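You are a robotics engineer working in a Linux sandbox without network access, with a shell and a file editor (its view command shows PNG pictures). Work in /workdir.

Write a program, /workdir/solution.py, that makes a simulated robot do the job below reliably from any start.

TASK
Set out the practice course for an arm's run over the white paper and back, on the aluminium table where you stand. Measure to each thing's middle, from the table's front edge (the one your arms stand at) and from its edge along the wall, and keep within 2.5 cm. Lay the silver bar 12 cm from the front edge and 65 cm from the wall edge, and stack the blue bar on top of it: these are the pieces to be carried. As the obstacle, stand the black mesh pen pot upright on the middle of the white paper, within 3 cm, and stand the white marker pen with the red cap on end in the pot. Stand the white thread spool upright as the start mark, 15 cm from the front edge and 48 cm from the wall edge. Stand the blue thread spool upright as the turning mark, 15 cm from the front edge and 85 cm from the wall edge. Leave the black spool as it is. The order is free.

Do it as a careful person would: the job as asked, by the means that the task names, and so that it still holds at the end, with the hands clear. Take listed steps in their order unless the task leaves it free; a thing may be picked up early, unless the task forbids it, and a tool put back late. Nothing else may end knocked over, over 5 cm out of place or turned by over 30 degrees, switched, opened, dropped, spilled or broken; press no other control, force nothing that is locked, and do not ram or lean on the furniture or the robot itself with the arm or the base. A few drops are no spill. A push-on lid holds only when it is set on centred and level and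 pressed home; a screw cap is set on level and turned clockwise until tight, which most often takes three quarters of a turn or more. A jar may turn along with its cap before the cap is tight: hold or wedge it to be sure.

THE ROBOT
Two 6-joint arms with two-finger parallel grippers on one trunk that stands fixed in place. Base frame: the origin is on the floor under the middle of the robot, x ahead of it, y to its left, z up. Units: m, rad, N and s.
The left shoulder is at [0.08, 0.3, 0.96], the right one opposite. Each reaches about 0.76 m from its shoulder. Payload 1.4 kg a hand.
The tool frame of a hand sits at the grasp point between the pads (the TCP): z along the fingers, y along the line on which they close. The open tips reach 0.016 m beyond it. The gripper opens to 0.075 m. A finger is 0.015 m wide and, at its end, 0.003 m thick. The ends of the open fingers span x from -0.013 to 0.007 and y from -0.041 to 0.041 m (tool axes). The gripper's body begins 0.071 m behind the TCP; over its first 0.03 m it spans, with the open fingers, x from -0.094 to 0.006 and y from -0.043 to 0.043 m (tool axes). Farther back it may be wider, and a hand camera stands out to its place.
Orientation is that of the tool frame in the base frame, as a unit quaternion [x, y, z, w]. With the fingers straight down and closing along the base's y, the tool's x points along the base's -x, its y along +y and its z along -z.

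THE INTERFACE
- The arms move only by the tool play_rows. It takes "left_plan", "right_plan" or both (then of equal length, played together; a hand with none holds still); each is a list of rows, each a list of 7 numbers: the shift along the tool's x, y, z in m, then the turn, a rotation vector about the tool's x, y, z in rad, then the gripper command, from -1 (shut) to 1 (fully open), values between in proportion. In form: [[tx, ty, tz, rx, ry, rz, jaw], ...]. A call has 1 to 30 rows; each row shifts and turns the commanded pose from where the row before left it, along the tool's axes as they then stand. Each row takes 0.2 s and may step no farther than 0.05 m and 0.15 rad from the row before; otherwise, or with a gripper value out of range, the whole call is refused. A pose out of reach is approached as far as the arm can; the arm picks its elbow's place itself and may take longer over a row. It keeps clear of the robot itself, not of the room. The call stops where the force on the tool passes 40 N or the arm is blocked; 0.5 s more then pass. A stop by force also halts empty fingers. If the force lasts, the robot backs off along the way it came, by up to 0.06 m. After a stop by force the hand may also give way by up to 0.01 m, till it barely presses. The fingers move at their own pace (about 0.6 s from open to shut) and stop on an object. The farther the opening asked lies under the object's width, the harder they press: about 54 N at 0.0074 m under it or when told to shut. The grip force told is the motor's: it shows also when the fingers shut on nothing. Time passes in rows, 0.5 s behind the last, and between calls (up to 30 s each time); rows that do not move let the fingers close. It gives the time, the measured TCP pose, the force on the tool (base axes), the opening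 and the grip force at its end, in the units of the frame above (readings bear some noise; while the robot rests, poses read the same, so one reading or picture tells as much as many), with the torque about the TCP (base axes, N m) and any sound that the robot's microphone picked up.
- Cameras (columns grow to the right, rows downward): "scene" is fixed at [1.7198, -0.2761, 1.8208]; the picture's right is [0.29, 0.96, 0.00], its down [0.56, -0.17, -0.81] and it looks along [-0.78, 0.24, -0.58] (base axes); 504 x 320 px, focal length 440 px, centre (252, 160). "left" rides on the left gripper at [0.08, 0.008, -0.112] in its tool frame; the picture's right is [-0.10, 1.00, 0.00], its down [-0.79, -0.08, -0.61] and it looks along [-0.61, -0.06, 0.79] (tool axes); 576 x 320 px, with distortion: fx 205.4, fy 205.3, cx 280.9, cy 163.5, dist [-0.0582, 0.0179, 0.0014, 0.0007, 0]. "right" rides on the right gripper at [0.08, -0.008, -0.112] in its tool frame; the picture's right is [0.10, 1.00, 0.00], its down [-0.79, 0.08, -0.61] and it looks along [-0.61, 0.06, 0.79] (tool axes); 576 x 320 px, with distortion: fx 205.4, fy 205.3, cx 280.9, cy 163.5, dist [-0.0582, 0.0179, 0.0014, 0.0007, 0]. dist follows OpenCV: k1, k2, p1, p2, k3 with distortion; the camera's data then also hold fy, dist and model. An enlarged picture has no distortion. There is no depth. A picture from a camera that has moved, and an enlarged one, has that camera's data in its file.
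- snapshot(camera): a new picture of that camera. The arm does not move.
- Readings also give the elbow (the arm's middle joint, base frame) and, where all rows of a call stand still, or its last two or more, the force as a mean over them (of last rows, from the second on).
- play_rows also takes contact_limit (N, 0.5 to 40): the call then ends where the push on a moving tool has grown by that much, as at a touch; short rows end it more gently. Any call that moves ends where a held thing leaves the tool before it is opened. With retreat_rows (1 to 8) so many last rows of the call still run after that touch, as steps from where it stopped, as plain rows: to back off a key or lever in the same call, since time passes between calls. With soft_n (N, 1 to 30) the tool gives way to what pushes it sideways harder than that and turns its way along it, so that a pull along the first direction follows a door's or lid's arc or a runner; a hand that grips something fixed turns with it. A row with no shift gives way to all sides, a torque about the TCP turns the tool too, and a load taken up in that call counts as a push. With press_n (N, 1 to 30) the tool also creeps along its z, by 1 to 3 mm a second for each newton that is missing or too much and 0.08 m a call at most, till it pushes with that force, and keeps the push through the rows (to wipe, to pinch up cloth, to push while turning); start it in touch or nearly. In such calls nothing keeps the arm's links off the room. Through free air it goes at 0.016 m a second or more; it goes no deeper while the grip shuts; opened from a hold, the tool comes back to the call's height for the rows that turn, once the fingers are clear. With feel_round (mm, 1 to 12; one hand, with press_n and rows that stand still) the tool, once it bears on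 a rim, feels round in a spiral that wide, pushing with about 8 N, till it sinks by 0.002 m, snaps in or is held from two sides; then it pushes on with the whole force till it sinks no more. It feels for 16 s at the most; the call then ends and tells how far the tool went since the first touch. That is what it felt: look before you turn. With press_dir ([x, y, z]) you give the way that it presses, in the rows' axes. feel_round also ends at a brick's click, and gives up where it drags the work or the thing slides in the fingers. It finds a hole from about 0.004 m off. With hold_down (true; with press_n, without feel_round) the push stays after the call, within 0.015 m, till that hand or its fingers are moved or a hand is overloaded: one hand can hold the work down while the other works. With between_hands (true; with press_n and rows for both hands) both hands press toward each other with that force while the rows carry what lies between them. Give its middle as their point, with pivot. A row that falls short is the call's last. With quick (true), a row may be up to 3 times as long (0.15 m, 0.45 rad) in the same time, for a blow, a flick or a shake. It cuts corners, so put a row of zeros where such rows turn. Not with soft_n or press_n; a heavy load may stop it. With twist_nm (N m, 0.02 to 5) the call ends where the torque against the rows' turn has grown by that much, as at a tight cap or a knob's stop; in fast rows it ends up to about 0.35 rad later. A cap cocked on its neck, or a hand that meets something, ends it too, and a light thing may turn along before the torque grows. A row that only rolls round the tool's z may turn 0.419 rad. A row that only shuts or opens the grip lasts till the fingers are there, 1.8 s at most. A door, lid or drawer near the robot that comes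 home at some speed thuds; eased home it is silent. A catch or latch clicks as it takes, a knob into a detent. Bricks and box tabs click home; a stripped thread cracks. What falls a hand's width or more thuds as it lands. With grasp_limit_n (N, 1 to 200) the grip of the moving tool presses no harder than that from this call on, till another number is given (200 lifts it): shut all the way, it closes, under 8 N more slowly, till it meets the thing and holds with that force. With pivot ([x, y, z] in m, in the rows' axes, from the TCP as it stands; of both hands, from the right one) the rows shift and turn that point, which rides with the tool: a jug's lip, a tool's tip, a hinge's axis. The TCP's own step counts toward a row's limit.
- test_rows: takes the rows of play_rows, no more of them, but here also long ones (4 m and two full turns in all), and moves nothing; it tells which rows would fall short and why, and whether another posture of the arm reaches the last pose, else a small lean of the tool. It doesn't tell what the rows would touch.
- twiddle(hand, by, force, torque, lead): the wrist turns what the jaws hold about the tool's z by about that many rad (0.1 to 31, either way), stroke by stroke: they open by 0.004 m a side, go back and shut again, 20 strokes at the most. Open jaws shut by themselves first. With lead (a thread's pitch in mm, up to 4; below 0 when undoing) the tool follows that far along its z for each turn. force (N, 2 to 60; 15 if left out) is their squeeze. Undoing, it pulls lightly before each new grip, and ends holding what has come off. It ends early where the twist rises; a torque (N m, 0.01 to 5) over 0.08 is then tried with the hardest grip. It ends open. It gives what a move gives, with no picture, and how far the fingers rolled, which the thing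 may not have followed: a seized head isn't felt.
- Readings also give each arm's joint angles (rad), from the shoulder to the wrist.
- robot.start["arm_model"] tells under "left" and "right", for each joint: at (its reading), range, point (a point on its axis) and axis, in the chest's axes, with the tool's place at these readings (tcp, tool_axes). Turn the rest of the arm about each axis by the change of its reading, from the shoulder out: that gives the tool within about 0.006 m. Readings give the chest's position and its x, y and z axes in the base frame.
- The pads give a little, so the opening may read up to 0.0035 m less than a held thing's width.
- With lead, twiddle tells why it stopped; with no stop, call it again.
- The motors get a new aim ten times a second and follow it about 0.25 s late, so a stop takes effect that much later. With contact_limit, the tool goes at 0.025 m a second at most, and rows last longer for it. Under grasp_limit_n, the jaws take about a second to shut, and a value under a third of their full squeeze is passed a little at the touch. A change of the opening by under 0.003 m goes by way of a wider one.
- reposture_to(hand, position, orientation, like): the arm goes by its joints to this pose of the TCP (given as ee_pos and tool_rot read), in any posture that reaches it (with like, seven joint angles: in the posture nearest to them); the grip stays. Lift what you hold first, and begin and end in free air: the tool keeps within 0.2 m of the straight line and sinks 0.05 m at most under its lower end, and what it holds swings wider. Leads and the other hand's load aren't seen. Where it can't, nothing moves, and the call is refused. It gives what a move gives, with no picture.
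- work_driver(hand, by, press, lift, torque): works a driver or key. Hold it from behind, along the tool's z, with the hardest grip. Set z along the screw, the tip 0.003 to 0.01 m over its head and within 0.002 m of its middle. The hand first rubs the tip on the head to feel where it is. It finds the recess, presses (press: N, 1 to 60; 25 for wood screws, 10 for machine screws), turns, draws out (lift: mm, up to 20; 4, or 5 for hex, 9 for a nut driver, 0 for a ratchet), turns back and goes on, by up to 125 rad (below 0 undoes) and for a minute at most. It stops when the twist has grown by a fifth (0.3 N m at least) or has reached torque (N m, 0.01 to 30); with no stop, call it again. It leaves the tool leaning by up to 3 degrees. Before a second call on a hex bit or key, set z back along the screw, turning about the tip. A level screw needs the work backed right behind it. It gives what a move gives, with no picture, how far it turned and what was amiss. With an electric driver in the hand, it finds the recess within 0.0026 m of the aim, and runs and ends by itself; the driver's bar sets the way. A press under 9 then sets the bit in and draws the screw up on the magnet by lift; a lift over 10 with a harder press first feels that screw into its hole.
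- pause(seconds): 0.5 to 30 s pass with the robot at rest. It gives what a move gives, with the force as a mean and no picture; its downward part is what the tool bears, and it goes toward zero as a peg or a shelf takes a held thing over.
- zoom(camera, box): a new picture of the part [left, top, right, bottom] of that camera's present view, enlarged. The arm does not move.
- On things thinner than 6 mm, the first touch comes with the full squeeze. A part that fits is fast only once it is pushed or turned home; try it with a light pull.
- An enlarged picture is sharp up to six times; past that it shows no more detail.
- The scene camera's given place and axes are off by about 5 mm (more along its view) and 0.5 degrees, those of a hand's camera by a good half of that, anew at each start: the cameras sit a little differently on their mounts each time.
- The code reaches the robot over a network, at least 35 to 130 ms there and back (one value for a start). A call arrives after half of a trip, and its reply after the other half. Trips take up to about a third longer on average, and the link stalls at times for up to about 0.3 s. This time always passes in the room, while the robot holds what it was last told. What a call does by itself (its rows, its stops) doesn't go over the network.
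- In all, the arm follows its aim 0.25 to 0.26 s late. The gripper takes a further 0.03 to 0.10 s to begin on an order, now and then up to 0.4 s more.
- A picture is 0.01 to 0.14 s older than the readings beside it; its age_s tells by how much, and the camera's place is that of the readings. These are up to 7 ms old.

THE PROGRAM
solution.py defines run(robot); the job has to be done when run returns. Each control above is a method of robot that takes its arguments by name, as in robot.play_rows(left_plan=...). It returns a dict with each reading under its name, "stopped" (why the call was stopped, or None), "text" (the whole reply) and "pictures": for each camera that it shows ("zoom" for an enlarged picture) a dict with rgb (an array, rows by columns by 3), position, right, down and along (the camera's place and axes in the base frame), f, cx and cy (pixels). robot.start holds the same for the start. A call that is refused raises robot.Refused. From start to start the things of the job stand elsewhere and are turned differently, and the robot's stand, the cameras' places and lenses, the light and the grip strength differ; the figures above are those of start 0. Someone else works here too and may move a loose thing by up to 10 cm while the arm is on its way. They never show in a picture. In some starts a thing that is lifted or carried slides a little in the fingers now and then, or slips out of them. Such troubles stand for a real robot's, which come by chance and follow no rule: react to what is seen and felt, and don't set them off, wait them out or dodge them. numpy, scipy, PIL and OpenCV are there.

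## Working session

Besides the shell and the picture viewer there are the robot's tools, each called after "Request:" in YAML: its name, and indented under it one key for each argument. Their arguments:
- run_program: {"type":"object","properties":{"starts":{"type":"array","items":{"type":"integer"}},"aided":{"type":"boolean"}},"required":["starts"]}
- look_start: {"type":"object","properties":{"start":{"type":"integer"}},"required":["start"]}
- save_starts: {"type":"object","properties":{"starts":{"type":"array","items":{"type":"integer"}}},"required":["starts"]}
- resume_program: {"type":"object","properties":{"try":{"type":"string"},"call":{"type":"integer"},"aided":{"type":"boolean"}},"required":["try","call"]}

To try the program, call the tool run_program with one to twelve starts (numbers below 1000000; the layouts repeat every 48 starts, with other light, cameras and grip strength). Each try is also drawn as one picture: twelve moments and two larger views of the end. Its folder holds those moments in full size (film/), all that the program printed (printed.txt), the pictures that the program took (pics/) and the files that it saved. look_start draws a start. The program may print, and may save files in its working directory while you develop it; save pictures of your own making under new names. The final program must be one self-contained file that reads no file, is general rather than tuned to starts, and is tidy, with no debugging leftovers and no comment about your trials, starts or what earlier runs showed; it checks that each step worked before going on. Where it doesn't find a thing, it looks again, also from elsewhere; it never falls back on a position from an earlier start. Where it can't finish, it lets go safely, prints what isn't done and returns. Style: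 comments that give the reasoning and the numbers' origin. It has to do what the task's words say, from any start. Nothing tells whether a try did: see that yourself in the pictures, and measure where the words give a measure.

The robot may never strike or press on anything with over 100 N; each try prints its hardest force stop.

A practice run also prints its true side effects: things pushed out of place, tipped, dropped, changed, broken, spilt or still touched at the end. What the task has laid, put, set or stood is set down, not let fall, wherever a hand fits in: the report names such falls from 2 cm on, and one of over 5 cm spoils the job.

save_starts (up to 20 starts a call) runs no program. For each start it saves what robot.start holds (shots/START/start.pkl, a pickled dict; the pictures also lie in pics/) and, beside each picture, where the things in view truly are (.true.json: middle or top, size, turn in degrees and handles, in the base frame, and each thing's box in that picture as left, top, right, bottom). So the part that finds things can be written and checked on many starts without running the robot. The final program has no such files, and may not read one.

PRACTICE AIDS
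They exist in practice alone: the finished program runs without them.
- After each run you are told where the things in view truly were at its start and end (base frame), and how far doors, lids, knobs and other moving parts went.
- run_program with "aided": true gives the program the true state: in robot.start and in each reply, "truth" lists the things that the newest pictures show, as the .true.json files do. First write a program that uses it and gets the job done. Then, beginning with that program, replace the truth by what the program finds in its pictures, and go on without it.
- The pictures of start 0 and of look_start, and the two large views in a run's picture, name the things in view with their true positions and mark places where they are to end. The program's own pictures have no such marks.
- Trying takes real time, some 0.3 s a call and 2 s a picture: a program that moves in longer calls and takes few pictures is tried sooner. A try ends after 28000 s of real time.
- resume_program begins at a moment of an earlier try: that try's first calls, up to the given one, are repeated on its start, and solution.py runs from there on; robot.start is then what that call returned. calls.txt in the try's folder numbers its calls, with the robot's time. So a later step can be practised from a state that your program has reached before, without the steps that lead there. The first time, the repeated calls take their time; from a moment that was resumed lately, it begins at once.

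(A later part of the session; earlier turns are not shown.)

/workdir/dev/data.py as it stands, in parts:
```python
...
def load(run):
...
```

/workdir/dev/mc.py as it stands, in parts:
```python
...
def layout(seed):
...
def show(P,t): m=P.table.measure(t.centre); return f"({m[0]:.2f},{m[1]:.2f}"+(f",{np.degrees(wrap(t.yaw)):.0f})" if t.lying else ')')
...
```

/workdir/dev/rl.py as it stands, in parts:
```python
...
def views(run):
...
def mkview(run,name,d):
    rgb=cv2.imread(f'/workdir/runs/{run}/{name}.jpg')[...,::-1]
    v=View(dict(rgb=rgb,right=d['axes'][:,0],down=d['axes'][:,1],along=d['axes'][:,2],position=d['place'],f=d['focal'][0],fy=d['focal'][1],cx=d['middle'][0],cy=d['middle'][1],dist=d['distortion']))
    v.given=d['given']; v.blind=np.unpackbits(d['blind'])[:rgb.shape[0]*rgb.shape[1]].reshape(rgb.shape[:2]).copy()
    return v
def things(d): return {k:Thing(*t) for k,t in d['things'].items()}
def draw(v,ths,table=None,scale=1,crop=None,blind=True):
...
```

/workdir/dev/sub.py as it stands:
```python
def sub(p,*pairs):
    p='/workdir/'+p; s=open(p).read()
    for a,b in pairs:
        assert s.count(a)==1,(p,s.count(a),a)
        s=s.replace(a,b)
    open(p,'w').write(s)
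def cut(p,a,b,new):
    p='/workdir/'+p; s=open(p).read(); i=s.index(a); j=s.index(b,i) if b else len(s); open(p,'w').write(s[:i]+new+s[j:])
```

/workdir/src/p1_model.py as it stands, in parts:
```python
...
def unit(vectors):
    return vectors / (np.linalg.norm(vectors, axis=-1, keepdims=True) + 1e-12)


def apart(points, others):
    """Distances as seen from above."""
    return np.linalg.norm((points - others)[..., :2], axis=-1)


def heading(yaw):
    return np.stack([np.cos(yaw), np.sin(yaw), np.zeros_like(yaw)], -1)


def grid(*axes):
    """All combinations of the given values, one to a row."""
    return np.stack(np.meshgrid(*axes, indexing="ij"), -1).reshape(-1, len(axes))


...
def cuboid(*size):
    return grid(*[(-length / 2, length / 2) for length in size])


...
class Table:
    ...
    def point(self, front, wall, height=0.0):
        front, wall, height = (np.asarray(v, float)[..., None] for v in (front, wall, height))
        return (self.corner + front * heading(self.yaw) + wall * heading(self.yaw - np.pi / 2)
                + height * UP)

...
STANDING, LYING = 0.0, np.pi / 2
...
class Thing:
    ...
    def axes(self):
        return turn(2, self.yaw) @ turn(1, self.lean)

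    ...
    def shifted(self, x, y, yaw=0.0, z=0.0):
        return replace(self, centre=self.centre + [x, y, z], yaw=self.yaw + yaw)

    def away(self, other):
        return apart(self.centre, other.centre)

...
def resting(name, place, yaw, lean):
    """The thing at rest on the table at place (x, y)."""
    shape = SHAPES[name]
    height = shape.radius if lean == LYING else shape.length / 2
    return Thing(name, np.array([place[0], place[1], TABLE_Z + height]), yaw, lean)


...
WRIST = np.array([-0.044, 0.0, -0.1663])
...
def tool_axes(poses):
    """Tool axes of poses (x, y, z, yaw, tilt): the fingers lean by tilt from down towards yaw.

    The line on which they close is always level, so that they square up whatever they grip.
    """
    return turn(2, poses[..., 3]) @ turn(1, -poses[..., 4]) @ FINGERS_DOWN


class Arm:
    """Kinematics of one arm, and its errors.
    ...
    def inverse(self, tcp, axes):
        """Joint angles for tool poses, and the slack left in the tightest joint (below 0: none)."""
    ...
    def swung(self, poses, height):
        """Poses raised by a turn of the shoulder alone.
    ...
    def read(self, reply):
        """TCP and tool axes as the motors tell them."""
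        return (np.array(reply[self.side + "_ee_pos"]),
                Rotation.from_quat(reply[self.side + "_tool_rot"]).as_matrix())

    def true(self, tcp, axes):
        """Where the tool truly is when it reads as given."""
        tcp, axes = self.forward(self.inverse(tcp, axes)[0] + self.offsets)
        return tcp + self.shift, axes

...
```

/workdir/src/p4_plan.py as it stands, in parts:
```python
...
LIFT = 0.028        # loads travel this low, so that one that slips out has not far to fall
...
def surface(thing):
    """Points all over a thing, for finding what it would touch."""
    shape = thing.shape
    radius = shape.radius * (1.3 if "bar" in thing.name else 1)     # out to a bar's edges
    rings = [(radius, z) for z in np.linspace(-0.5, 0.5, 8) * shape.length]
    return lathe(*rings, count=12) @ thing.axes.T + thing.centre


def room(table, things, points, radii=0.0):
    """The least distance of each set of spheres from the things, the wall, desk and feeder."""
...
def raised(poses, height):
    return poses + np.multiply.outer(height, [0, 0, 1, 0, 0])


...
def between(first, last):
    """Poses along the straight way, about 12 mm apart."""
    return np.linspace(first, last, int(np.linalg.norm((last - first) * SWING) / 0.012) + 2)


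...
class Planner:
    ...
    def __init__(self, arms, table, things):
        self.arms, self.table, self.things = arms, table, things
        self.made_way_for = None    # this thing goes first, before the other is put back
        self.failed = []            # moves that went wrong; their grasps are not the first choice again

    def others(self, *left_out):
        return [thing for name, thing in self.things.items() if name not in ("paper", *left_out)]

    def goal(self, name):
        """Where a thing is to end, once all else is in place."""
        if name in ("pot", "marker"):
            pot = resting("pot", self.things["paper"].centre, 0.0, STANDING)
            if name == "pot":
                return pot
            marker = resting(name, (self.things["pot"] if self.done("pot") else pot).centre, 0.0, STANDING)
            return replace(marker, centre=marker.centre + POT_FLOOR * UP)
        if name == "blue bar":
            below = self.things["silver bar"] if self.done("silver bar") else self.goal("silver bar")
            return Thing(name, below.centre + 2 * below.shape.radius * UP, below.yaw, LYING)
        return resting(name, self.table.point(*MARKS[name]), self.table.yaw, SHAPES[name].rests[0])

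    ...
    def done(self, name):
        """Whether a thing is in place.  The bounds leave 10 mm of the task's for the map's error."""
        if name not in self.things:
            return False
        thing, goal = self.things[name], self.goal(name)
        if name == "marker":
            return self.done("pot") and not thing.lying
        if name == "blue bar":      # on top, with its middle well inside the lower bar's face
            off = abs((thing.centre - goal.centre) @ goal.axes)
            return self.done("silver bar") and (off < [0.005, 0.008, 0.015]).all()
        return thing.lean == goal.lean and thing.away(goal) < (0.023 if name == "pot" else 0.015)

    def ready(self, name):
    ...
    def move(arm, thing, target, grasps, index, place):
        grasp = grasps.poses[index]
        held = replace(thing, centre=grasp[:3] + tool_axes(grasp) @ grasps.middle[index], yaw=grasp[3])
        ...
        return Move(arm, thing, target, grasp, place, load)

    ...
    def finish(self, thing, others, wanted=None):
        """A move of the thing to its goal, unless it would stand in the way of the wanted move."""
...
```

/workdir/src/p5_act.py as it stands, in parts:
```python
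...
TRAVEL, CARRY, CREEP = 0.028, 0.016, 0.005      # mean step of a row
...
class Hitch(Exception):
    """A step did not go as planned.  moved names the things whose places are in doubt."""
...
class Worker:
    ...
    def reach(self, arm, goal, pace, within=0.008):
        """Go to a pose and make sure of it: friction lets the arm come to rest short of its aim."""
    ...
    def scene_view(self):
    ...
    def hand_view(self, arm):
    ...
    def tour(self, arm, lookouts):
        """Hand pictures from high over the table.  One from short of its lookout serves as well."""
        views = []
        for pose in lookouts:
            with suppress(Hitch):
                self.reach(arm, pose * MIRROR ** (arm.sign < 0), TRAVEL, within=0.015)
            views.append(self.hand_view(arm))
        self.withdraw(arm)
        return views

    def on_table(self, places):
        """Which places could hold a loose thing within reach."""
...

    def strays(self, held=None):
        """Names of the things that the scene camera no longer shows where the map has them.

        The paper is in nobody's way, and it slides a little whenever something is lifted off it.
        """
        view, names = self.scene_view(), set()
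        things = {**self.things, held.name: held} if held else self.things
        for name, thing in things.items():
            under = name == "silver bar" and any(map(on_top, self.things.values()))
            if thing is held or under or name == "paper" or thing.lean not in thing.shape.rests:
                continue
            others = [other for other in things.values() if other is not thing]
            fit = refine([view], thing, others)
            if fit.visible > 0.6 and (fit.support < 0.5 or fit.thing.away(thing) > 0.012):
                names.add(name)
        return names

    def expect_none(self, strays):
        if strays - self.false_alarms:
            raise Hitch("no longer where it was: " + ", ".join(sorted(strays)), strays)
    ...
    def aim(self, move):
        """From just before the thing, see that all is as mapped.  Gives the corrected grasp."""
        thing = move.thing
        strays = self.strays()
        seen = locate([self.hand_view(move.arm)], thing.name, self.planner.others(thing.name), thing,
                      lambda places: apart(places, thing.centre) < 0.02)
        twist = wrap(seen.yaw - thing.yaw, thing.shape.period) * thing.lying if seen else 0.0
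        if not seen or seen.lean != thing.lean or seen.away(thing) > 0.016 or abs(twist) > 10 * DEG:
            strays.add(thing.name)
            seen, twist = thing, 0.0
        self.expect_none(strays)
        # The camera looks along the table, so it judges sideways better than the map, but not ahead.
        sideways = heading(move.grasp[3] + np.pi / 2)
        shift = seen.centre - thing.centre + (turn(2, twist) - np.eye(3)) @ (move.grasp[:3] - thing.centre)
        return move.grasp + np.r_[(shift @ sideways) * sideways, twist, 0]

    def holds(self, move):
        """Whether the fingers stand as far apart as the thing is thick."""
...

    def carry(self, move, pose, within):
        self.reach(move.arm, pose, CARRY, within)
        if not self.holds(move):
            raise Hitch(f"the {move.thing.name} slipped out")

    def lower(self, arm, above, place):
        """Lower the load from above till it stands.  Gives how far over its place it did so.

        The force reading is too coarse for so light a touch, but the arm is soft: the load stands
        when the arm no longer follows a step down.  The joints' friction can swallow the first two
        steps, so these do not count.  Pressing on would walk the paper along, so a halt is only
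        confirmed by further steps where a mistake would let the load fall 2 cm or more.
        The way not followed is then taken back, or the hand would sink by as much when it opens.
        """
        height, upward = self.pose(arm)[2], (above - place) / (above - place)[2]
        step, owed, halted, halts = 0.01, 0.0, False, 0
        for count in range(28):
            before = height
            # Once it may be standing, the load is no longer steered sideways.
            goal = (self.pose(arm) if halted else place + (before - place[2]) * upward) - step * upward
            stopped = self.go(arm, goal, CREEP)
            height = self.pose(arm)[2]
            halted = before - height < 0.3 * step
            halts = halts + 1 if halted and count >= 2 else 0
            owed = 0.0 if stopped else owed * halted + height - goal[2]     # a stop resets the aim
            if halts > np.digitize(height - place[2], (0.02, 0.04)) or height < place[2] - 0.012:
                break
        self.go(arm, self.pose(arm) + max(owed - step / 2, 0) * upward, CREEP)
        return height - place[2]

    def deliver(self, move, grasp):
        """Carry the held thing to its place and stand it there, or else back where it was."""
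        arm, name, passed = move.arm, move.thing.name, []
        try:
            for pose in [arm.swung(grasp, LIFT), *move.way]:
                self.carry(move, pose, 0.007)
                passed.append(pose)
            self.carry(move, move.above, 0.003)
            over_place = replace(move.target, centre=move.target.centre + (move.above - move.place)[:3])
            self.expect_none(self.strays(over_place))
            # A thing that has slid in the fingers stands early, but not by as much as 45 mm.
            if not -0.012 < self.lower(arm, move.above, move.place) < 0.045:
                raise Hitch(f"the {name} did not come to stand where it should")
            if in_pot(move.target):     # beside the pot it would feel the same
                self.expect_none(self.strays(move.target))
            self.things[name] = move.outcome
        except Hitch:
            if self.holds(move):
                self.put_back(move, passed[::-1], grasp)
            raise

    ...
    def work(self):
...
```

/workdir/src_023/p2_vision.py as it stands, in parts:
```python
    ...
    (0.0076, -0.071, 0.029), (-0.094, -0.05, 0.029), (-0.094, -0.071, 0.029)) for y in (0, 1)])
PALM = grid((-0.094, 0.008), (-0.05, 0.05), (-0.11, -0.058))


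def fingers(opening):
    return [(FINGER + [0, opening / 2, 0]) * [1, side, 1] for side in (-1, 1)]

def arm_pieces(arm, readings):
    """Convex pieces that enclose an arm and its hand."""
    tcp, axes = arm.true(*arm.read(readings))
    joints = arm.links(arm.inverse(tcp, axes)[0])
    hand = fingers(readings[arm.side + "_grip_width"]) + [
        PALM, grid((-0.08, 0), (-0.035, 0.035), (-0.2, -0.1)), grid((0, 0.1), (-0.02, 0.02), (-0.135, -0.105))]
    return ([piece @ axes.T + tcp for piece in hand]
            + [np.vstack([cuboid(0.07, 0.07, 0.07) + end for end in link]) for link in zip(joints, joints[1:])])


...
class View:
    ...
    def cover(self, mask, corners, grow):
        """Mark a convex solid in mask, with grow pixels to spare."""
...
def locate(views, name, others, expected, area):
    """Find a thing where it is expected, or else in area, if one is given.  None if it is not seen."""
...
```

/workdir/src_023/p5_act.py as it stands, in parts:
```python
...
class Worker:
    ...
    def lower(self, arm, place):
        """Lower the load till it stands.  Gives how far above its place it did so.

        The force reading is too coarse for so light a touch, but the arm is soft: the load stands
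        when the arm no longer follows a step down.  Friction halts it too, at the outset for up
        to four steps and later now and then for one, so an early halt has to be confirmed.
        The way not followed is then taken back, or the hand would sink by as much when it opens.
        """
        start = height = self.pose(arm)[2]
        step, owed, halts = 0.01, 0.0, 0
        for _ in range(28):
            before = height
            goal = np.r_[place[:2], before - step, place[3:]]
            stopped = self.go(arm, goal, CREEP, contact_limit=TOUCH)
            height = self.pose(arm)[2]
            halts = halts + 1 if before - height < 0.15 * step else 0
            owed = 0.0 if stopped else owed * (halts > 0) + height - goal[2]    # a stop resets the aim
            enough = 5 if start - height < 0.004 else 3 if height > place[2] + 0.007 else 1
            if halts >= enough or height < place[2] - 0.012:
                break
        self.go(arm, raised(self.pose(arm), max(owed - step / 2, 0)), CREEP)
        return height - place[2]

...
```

View /workdir/dev/o.png

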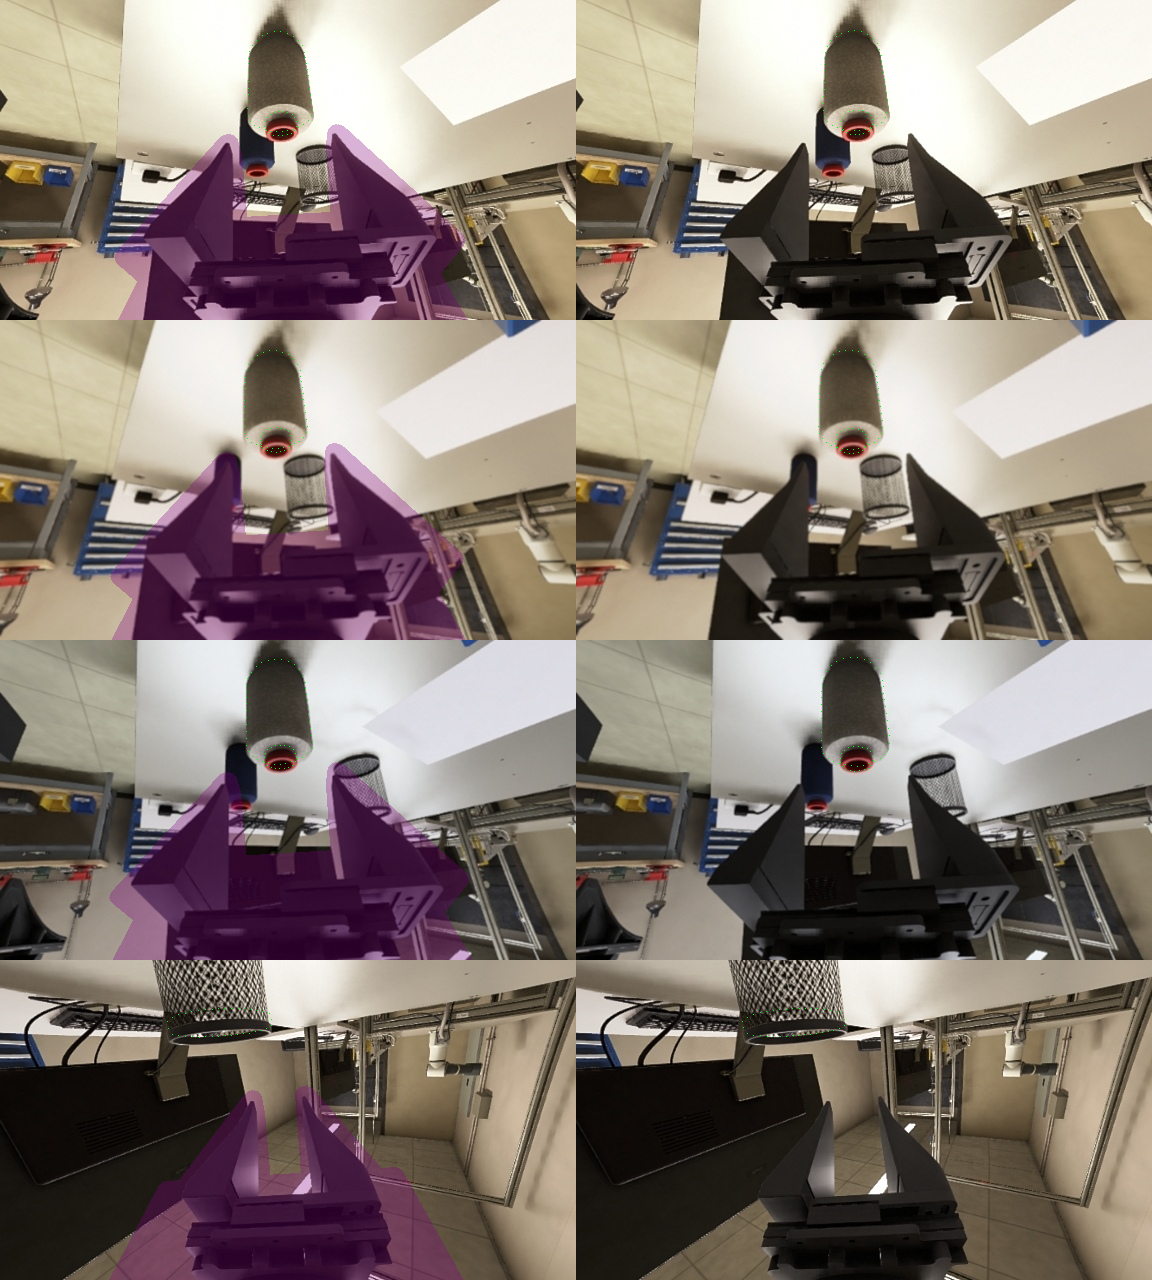

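```bash
cd /workdir && cat > dev/t41.py <<'EOF'
"""draw arm masks anew on logged scene views: RUN:n"""
exec(open('/workdir/dev/rl.py').read())
MODEL=pickle.load(open('/workdir/shots/0/start.pkl','rb'))['arm_model']
ims=[]
for run in sys.argv[1:]:
    run,n=run.split(':'); n=int(n)
    V=[v for v in views(run) if 'scene' in v[1] and v[0]<=n][-1]
    L=pickle.load(open(f'/workdir/runs/{run}/log.pkl','rb')); rd={}
    for x in L:
        if x[0]<=V[0] and x[1]=='play_rows': rd.update(x[3])
    v=mkview(run,V[1],V[2]); v.blind[:]=0; best=None
    for side in('left','right'):
        a=Arm(side,MODEL[side]); a.offsets,a.shift,a.mount=V[2]['arms'][side]
        for p in arm_pieces(a,rd): v.cover(v.blind,p,2)
        tcp,ax=a.true(*a.read(rd))
        if tcp[0]>.3: c=tcp+ax@WRIST
    im=draw(v,[],crop=(c,230)); ims.append(cv2.resize(im,(460,460)))
while len(ims)%4: ims.append(ims[0]*0)
cv2.imwrite('/workdir/dev/o.png',np.vstack([np.hstack(ims[i:i+4]) for i in range(0,len(ims),4)]))
EOF
python3 dev/t41.py 025_start202:263 023_start113:623 025_start197:213 025_start192:60 025_start193:440 025_start195:300 025_start217:200 025_start221:349
```

```text
(no output)
```

View /workdir/dev/o.png

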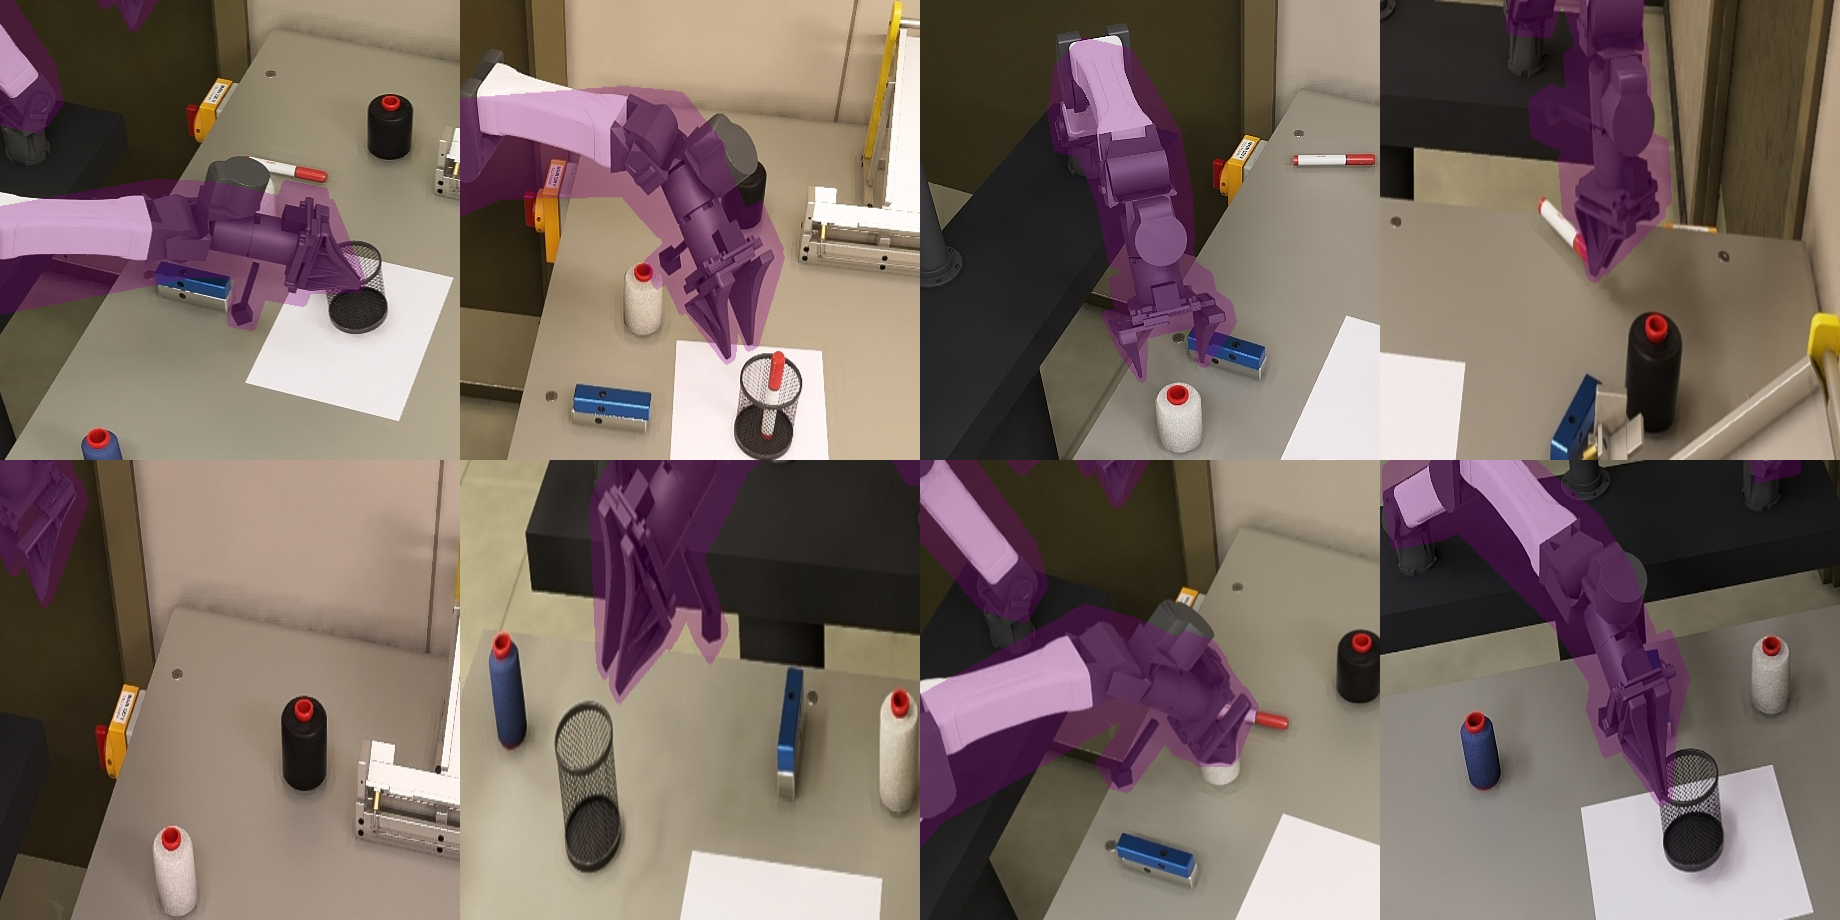

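```bash
cd /workdir && python3 - <<'EOF'
import sys; sys.path.insert(0,'dev')
from sub import *
sub('src/p2_vision.py',
('''PALM = grid((-0.094, 0.008), (-0.05, 0.05), (-0.11, -0.058))
''','''PALM = grid((-0.094, 0.008), (-0.05, 0.05), (-0.11, -0.058))
BEHIND_PALM = [grid((-0.08, 0), (-0.035, 0.035), (-0.2, -0.1)),         # the gripper's motor
               grid((-0.14, -0.08), (-0.035, 0.035), (-0.225, -0.13)),  # the wrist's motor
               grid((0, 0.1), (-0.02, 0.02), (-0.135, -0.105))]         # the camera on its stalk
'''),
('''    hand = fingers(readings[arm.side + "_grip_width"]) + [
        PALM, grid((-0.08, 0), (-0.035, 0.035), (-0.2, -0.1)), grid((0, 0.1), (-0.02, 0.02), (-0.135, -0.105))]
    return ([piece @ axes.T + tcp for piece in hand]
            + [np.vstack([cuboid(0.07, 0.07, 0.07) + end for end in link]) for link in zip(joints, joints[1:])])
''','''    hand = [*fingers(readings[arm.side + "_grip_width"]), PALM, *BEHIND_PALM]
    links = [np.vstack([cuboid(0.07, 0.07, 0.07) + end for end in link])
             for link in zip(joints, joints[1:])]
    return [piece @ axes.T + tcp for piece in hand] + links
'''))
EOF
python3 dev/t41.py 025_start202:263 023_start113:623 025_start217:200 025_start221:349
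```

```text
(no output)
```

View /workdir/dev/o.png

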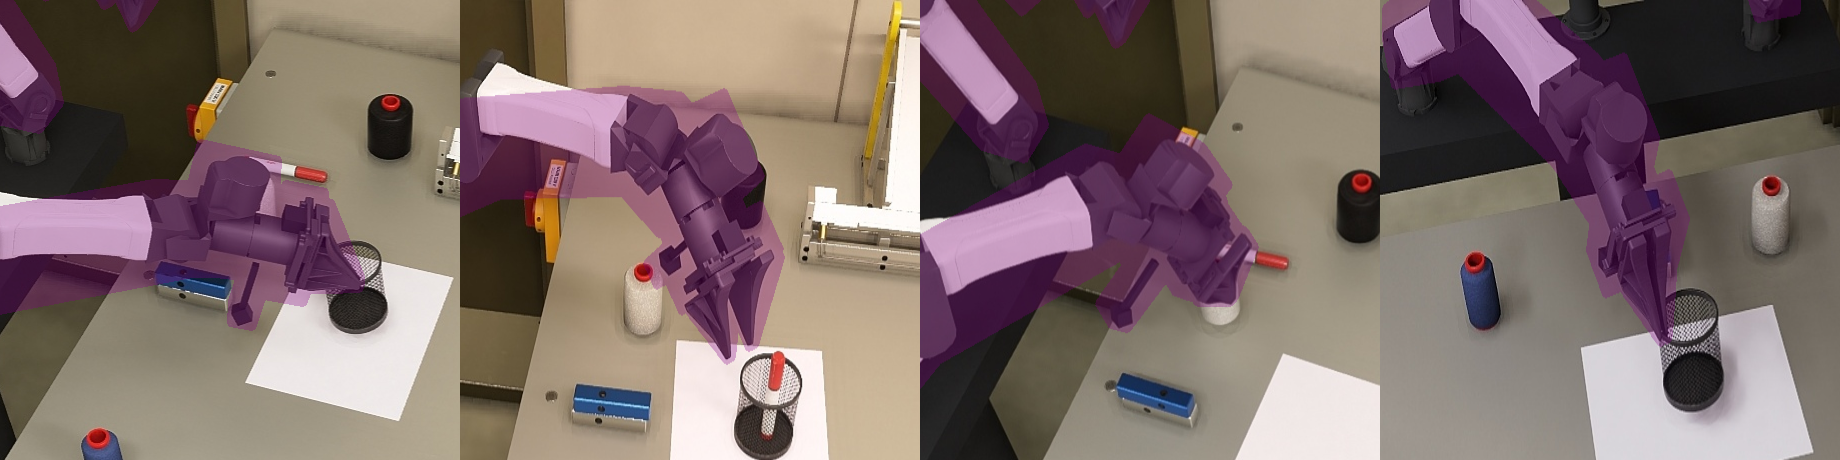

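```bash
cd /workdir && python3 - <<'EOF'
import sys; sys.path.insert(0,'dev')
from sub import *
sub('src/p5_act.py',
('''    def strays(self, held=None):
        """Names of the things that the scene camera no longer shows where the map has them.

        The paper is in nobody's way, and it slides a little whenever something is lifted off it.
        """
        view, names = self.scene_view(), set()
''','''    def glance(self, held=None):
        """The names of the things that the scene camera shows where mapped, and of those it misses there.

        The paper is in nobody's way, and it slides a little whenever something is lifted off it.
        """
        view, there, gone = self.scene_view(), set(), set()
'''),
('''            if fit.visible > 0.6 and (fit.support < 0.5 or fit.thing.away(thing) > 0.012):
                names.add(name)
        return names
''','''            if fit.visible > 0.6 and (fit.support < 0.5 or fit.thing.away(thing) > 0.012):
                gone.add(name)
            elif fit.trust > 0.8 and fit.thing.away(thing) < 0.004:
                there.add(name)
        return there, gone
'''),
('''        thing = move.thing
        strays = self.strays()
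        seen = locate([self.hand_view(move.arm)], thing.name, self.planner.others(thing.name), thing,
                      lambda places: apart(places, thing.centre) < 0.02)
''','''        thing = move.thing
        seen = locate([self.hand_view(move.arm)], thing.name, self.planner.others(thing.name), thing,
                      lambda places: apart(places, thing.centre) < 0.02)
        there, gone = self.glance()
'''),
('''            strays.add(thing.name)
            seen, twist = thing, 0.0
        self.expect_none(strays)
''','''            gone |= {thing.name} - there    # against the table's glare the hand camera may miss it
            seen, twist = thing, 0.0
        self.expect_none(gone)
'''),
('''            over_place = replace(move.target, centre=move.target.centre + (move.above - move.place)[:3])
            self.expect_none(self.strays(over_place))
''','''            self.check_place(replace(move.target, centre=move.target.centre + (move.above - move.place)[:3]))
'''),
('''                self.expect_none(self.strays(move.target))
''','''                self.check_place(move.target)
'''),
('''    def lower(self, arm, above, place):''','''    def check_place(self, held):
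        """Make sure that nothing has moved from near enough to have got under the held thing."""
        _, gone = self.glance(held)
        self.expect_none({name for name in gone if self.things[name].away(held) < 0.22})

    def lower(self, arm, above, place):'''),
('''The joints' friction can swallow the first two
        steps, so these do not count.  Pressing''','''At the outset the joints' friction can swallow
        up to three steps, so these do not count.  Pressing'''),
('''        height, upward = self.pose(arm)[2], (above - place) / (above - place)[2]
''','''        start = height = self.pose(arm)[2]
        upward = (above - place) / (above - place)[2]
'''),
('''            halts = halts + 1 if halted and count >= 2 else 0
''','''            under_way = count >= (2 if start - height > 0.006 else 3)
            halts = halts + 1 if halted and under_way else 0
'''),
('''        with suppress(Hitch):
            for pose in way:
                self.carry(move, pose, 0.007)
        if self.holds(move):
            place = np.r_[self.pose(move.arm)[:2], grasp[2], self.pose(move.arm)[3:]]
            self.lower(move.arm, raised(place, LIFT), place)
''','''        """Go back by the way, or as far as may be, and stand the thing on the table there."""
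        arm = move.arm
        with suppress(Hitch):
            # If the arm last moved down, friction would let it sag by 2 cm on the way.
            for pose in [arm.swung(self.pose(arm), LIFT / 2), *way]:
                self.carry(move, pose, 0.005)
        if self.holds(move):
            place = arm.swung(self.pose(arm), grasp[2] - self.pose(arm)[2])
            self.lower(arm, arm.swung(place, LIFT), place)
'''))
sub('src/p4_plan.py',
('''        self.made_way_for = None ''','''        self.first_paper = things["paper"]
        self.made_way_for = None '''),
('''    def goal(self, name):
        """Where a thing is to end, once all else is in place."""
        if name in ("pot", "marker"):
            pot = resting("pot", self.things["paper"].centre, 0.0, STANDING)
''','''    def paper_middles(self):
        """The paper creeps a little under the work.  Its middle now, and up to 25 mm back along that way."""
        middle = self.things["paper"].centre
        crept = middle - self.first_paper.centre
        return np.array([middle, middle - unit(crept) * min(np.linalg.norm(crept), 0.025)])

    def goal(self, name):
        """Where a thing is to end, once all else is in place."""
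        if name in ("pot", "marker"):
            pot = resting("pot", self.paper_middles().mean(0), 0.0, STANDING)
'''),
('''        """Whether a thing is in place.  The bounds leave 10 mm of the task's for the map's error."""''','''        """Whether a thing is in place.  The bounds leave 8 to 10 mm of the task's for the map's error."""'''),
('''        return thing.lean == goal.lean and thing.away(goal) < (0.023 if name == "pot" else 0.015)
''','''        if name == "pot":
            return not thing.lying and apart(thing.centre, self.paper_middles()).max() < 0.022
        return thing.lean == goal.lean and thing.away(goal) < 0.015
'''))
EOF
grep -n "strays" src/*.py dev/spy.py; ./build.sh
cat > dev/t42.py <<'EOF'
"""how often does a pot's low way go out and then in?"""
exec(open('/workdir/dev/mc.py').read().split("if __name__")[0])
n=bad=0
for seed in range(int(sys.argv[1]),int(sys.argv[2])):
    P,g=layout(seed); T=P.things
    for k in ('silver bar','blue bar','white spool'): T[k]=P.goal(k)
    T['marker']=resting('marker',P.table.point(.13,.33),0.,LYING)
    if seed%2:
        for _ in range(100):
            t=T['pot'].shifted(*g.uniform(.05,.09)*heading(g.uniform(0,6.283))[:2])
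            if room(P.table,P.others(t.name),surface(t))>.01: break
        T['pot']=t
    m=P.finish(T['pot'],P.others('pot'))
    if not m: print(seed,'no move',show(P,T['pot'])); continue
    W=np.vstack([m.lifted,m.way]); Q=np.vstack([between(a,b) for a,b in zip(W,W[1:])])
    q=np.degrees(m.arm.inverse(Q[:,:3]-m.arm.shift,tool_axes(Q))[0][:,1]); qw=np.degrees(m.arm.inverse(W[:,:3]-m.arm.shift,tool_axes(W))[0][:,1])
    n+=1; d=np.diff(qw)
    if any(a>1 and b<-1 for a,b in zip(d,d[1:])): bad+=1; print(seed,qw.round(1),((W[:,2]-m.grasp[2])*1000).round(),apart(W[:,:3],T['paper'].centre).round(2))
print(n,bad)
EOF
python3 dev/t42.py 0 160
```

```text
src/p5_act.py:239:    def expect_none(self, strays):
src/p5_act.py:240:        if strays - self.false_alarms:
src/p5_act.py:241:            raise Hitch("no longer where it was: " + ", ".join(sorted(strays)), strays)
1848 solution.py
16 [20.5 28.4 66.8 61.2] [28. 30. 34. 34.] [0.38 0.35 0.12 0.04]
18 no move (0.40,0.98)
51 [29.1 65.4 58.1] [28. 30. 31.] [0.34 0.12 0.04]
73 no move (0.43,0.80)
80 [25.9 64.8 59.6] [28. 30. 31.] [0.34 0.11 0.04]
98 [39.6 44.7 60.  58.1] [28. 29. 28. 31.] [0.32 0.31 0.14 0.04]
153 no move (0.44,0.96)
154 [29.8 36.6 61.3 54.1] [28. 29. 30. 31.] [0.33 0.32 0.12 0.04]
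157 5
```

```bash
cd /workdir && python3 - <<'EOF'
import sys; sys.path.insert(0,'dev')
from sub import *
sub('src/p5_act.py',
('''    def carry(self, move, pose, within):
        self.reach(move.arm, pose, CARRY, within)
        if not self.holds(move):
            raise Hitch(f"the {move.thing.name} slipped out")
''','''    def check_hold(self, move):
        if not self.holds(move):
            raise Hitch(f"the {move.thing.name} slipped out")

    def carry(self, move, way, passed):
        """Lift the load to the first pose of the way and take it on to the last, noting those passed.

        Friction holds an arm that reaches out up to 25 mm too high.  This is only made up for at
        the end, or the load would hang as much too low when the arm next draws in.
        """
        arm = move.arm
        self.reach(arm, way[0], CARRY, within=0.006)
        for last, pose in zip(way, way[1:]):
            self.check_hold(move)
            passed.append(last)
            self.reach(arm, arm.swung(pose, max(self.pose(arm)[2] - last[2], 0)), CARRY, within=np.inf)
        self.reach(arm, way[-1], CREEP, within=0.003)
        self.check_hold(move)
'''),
('''            for pose in [arm.swung(grasp, LIFT), *move.way]:
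                self.carry(move, pose, 0.007)
                passed.append(pose)
            self.carry(move, move.above, 0.003)
''','''            self.carry(move, [arm.swung(grasp, LIFT), *move.way], passed)
'''),
('''            # If the arm last moved down, friction would let it sag by 2 cm on the way.
            for pose in [arm.swung(self.pose(arm), LIFT / 2), *way]:
                self.carry(move, pose, 0.005)
''','''            self.carry(move, [arm.swung(self.pose(arm), LIFT / 2), *way], [])
'''))
EOF
sed -n '/def deliver/,/def let_go/p' src/p5_act.py; ./build.sh
```

```text
    def deliver(self, move, grasp):
        """Carry the held thing to its place and stand it there, or else back where it was."""
        arm, name, passed = move.arm, move.thing.name, []
        try:
            self.carry(move, [arm.swung(grasp, LIFT), *move.way], passed)
            self.check_place(replace(move.target, centre=move.target.centre + (move.above - move.place)[:3]))
            # A thing that has slid in the fingers stands early, but not by as much as 45 mm.
            if not -0.012 < self.lower(arm, move.above, move.place) < 0.045:
                raise Hitch(f"the {name} did not come to stand where it should")
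            if in_pot(move.target):     # beside the pot it would feel the same
                self.check_place(move.target)
            self.things[name] = move.outcome
        except Hitch:
            if self.holds(move):
                self.put_back(move, passed[::-1], grasp)
            raise

    def put_back(self, move, way, grasp):
        """Go back by the way, or as far as may be, and stand the thing on the table there."""
        arm = move.arm
        with suppress(Hitch):
            self.carry(move, [arm.swung(self.pose(arm), LIFT / 2), *way], [])
        if self.holds(move):
            place = arm.swung(self.pose(arm), grasp[2] - self.pose(arm)[2])
            self.lower(arm, arm.swung(place, LIFT), place)

    def let_go(self, arm, opening):
1857 solution.py
```

```bash
cd /workdir && python3 - <<'EOF'
import sys; sys.path.insert(0,'dev')
from sub import *
sub('src/p5_act.py',
('''        self.reach(arm, way[-1], CREEP, within=0.003)
        self.check_hold(move)
''','''        passed.append(way[-1])
        self.reach(arm, way[-1], CREEP, within=0.003)
        self.check_hold(move)
'''))
EOF
./build.sh; cp solution.py sol_026.py; rm -rf src_026; cp -r src src_026
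```

```text
1858 solution.py
```

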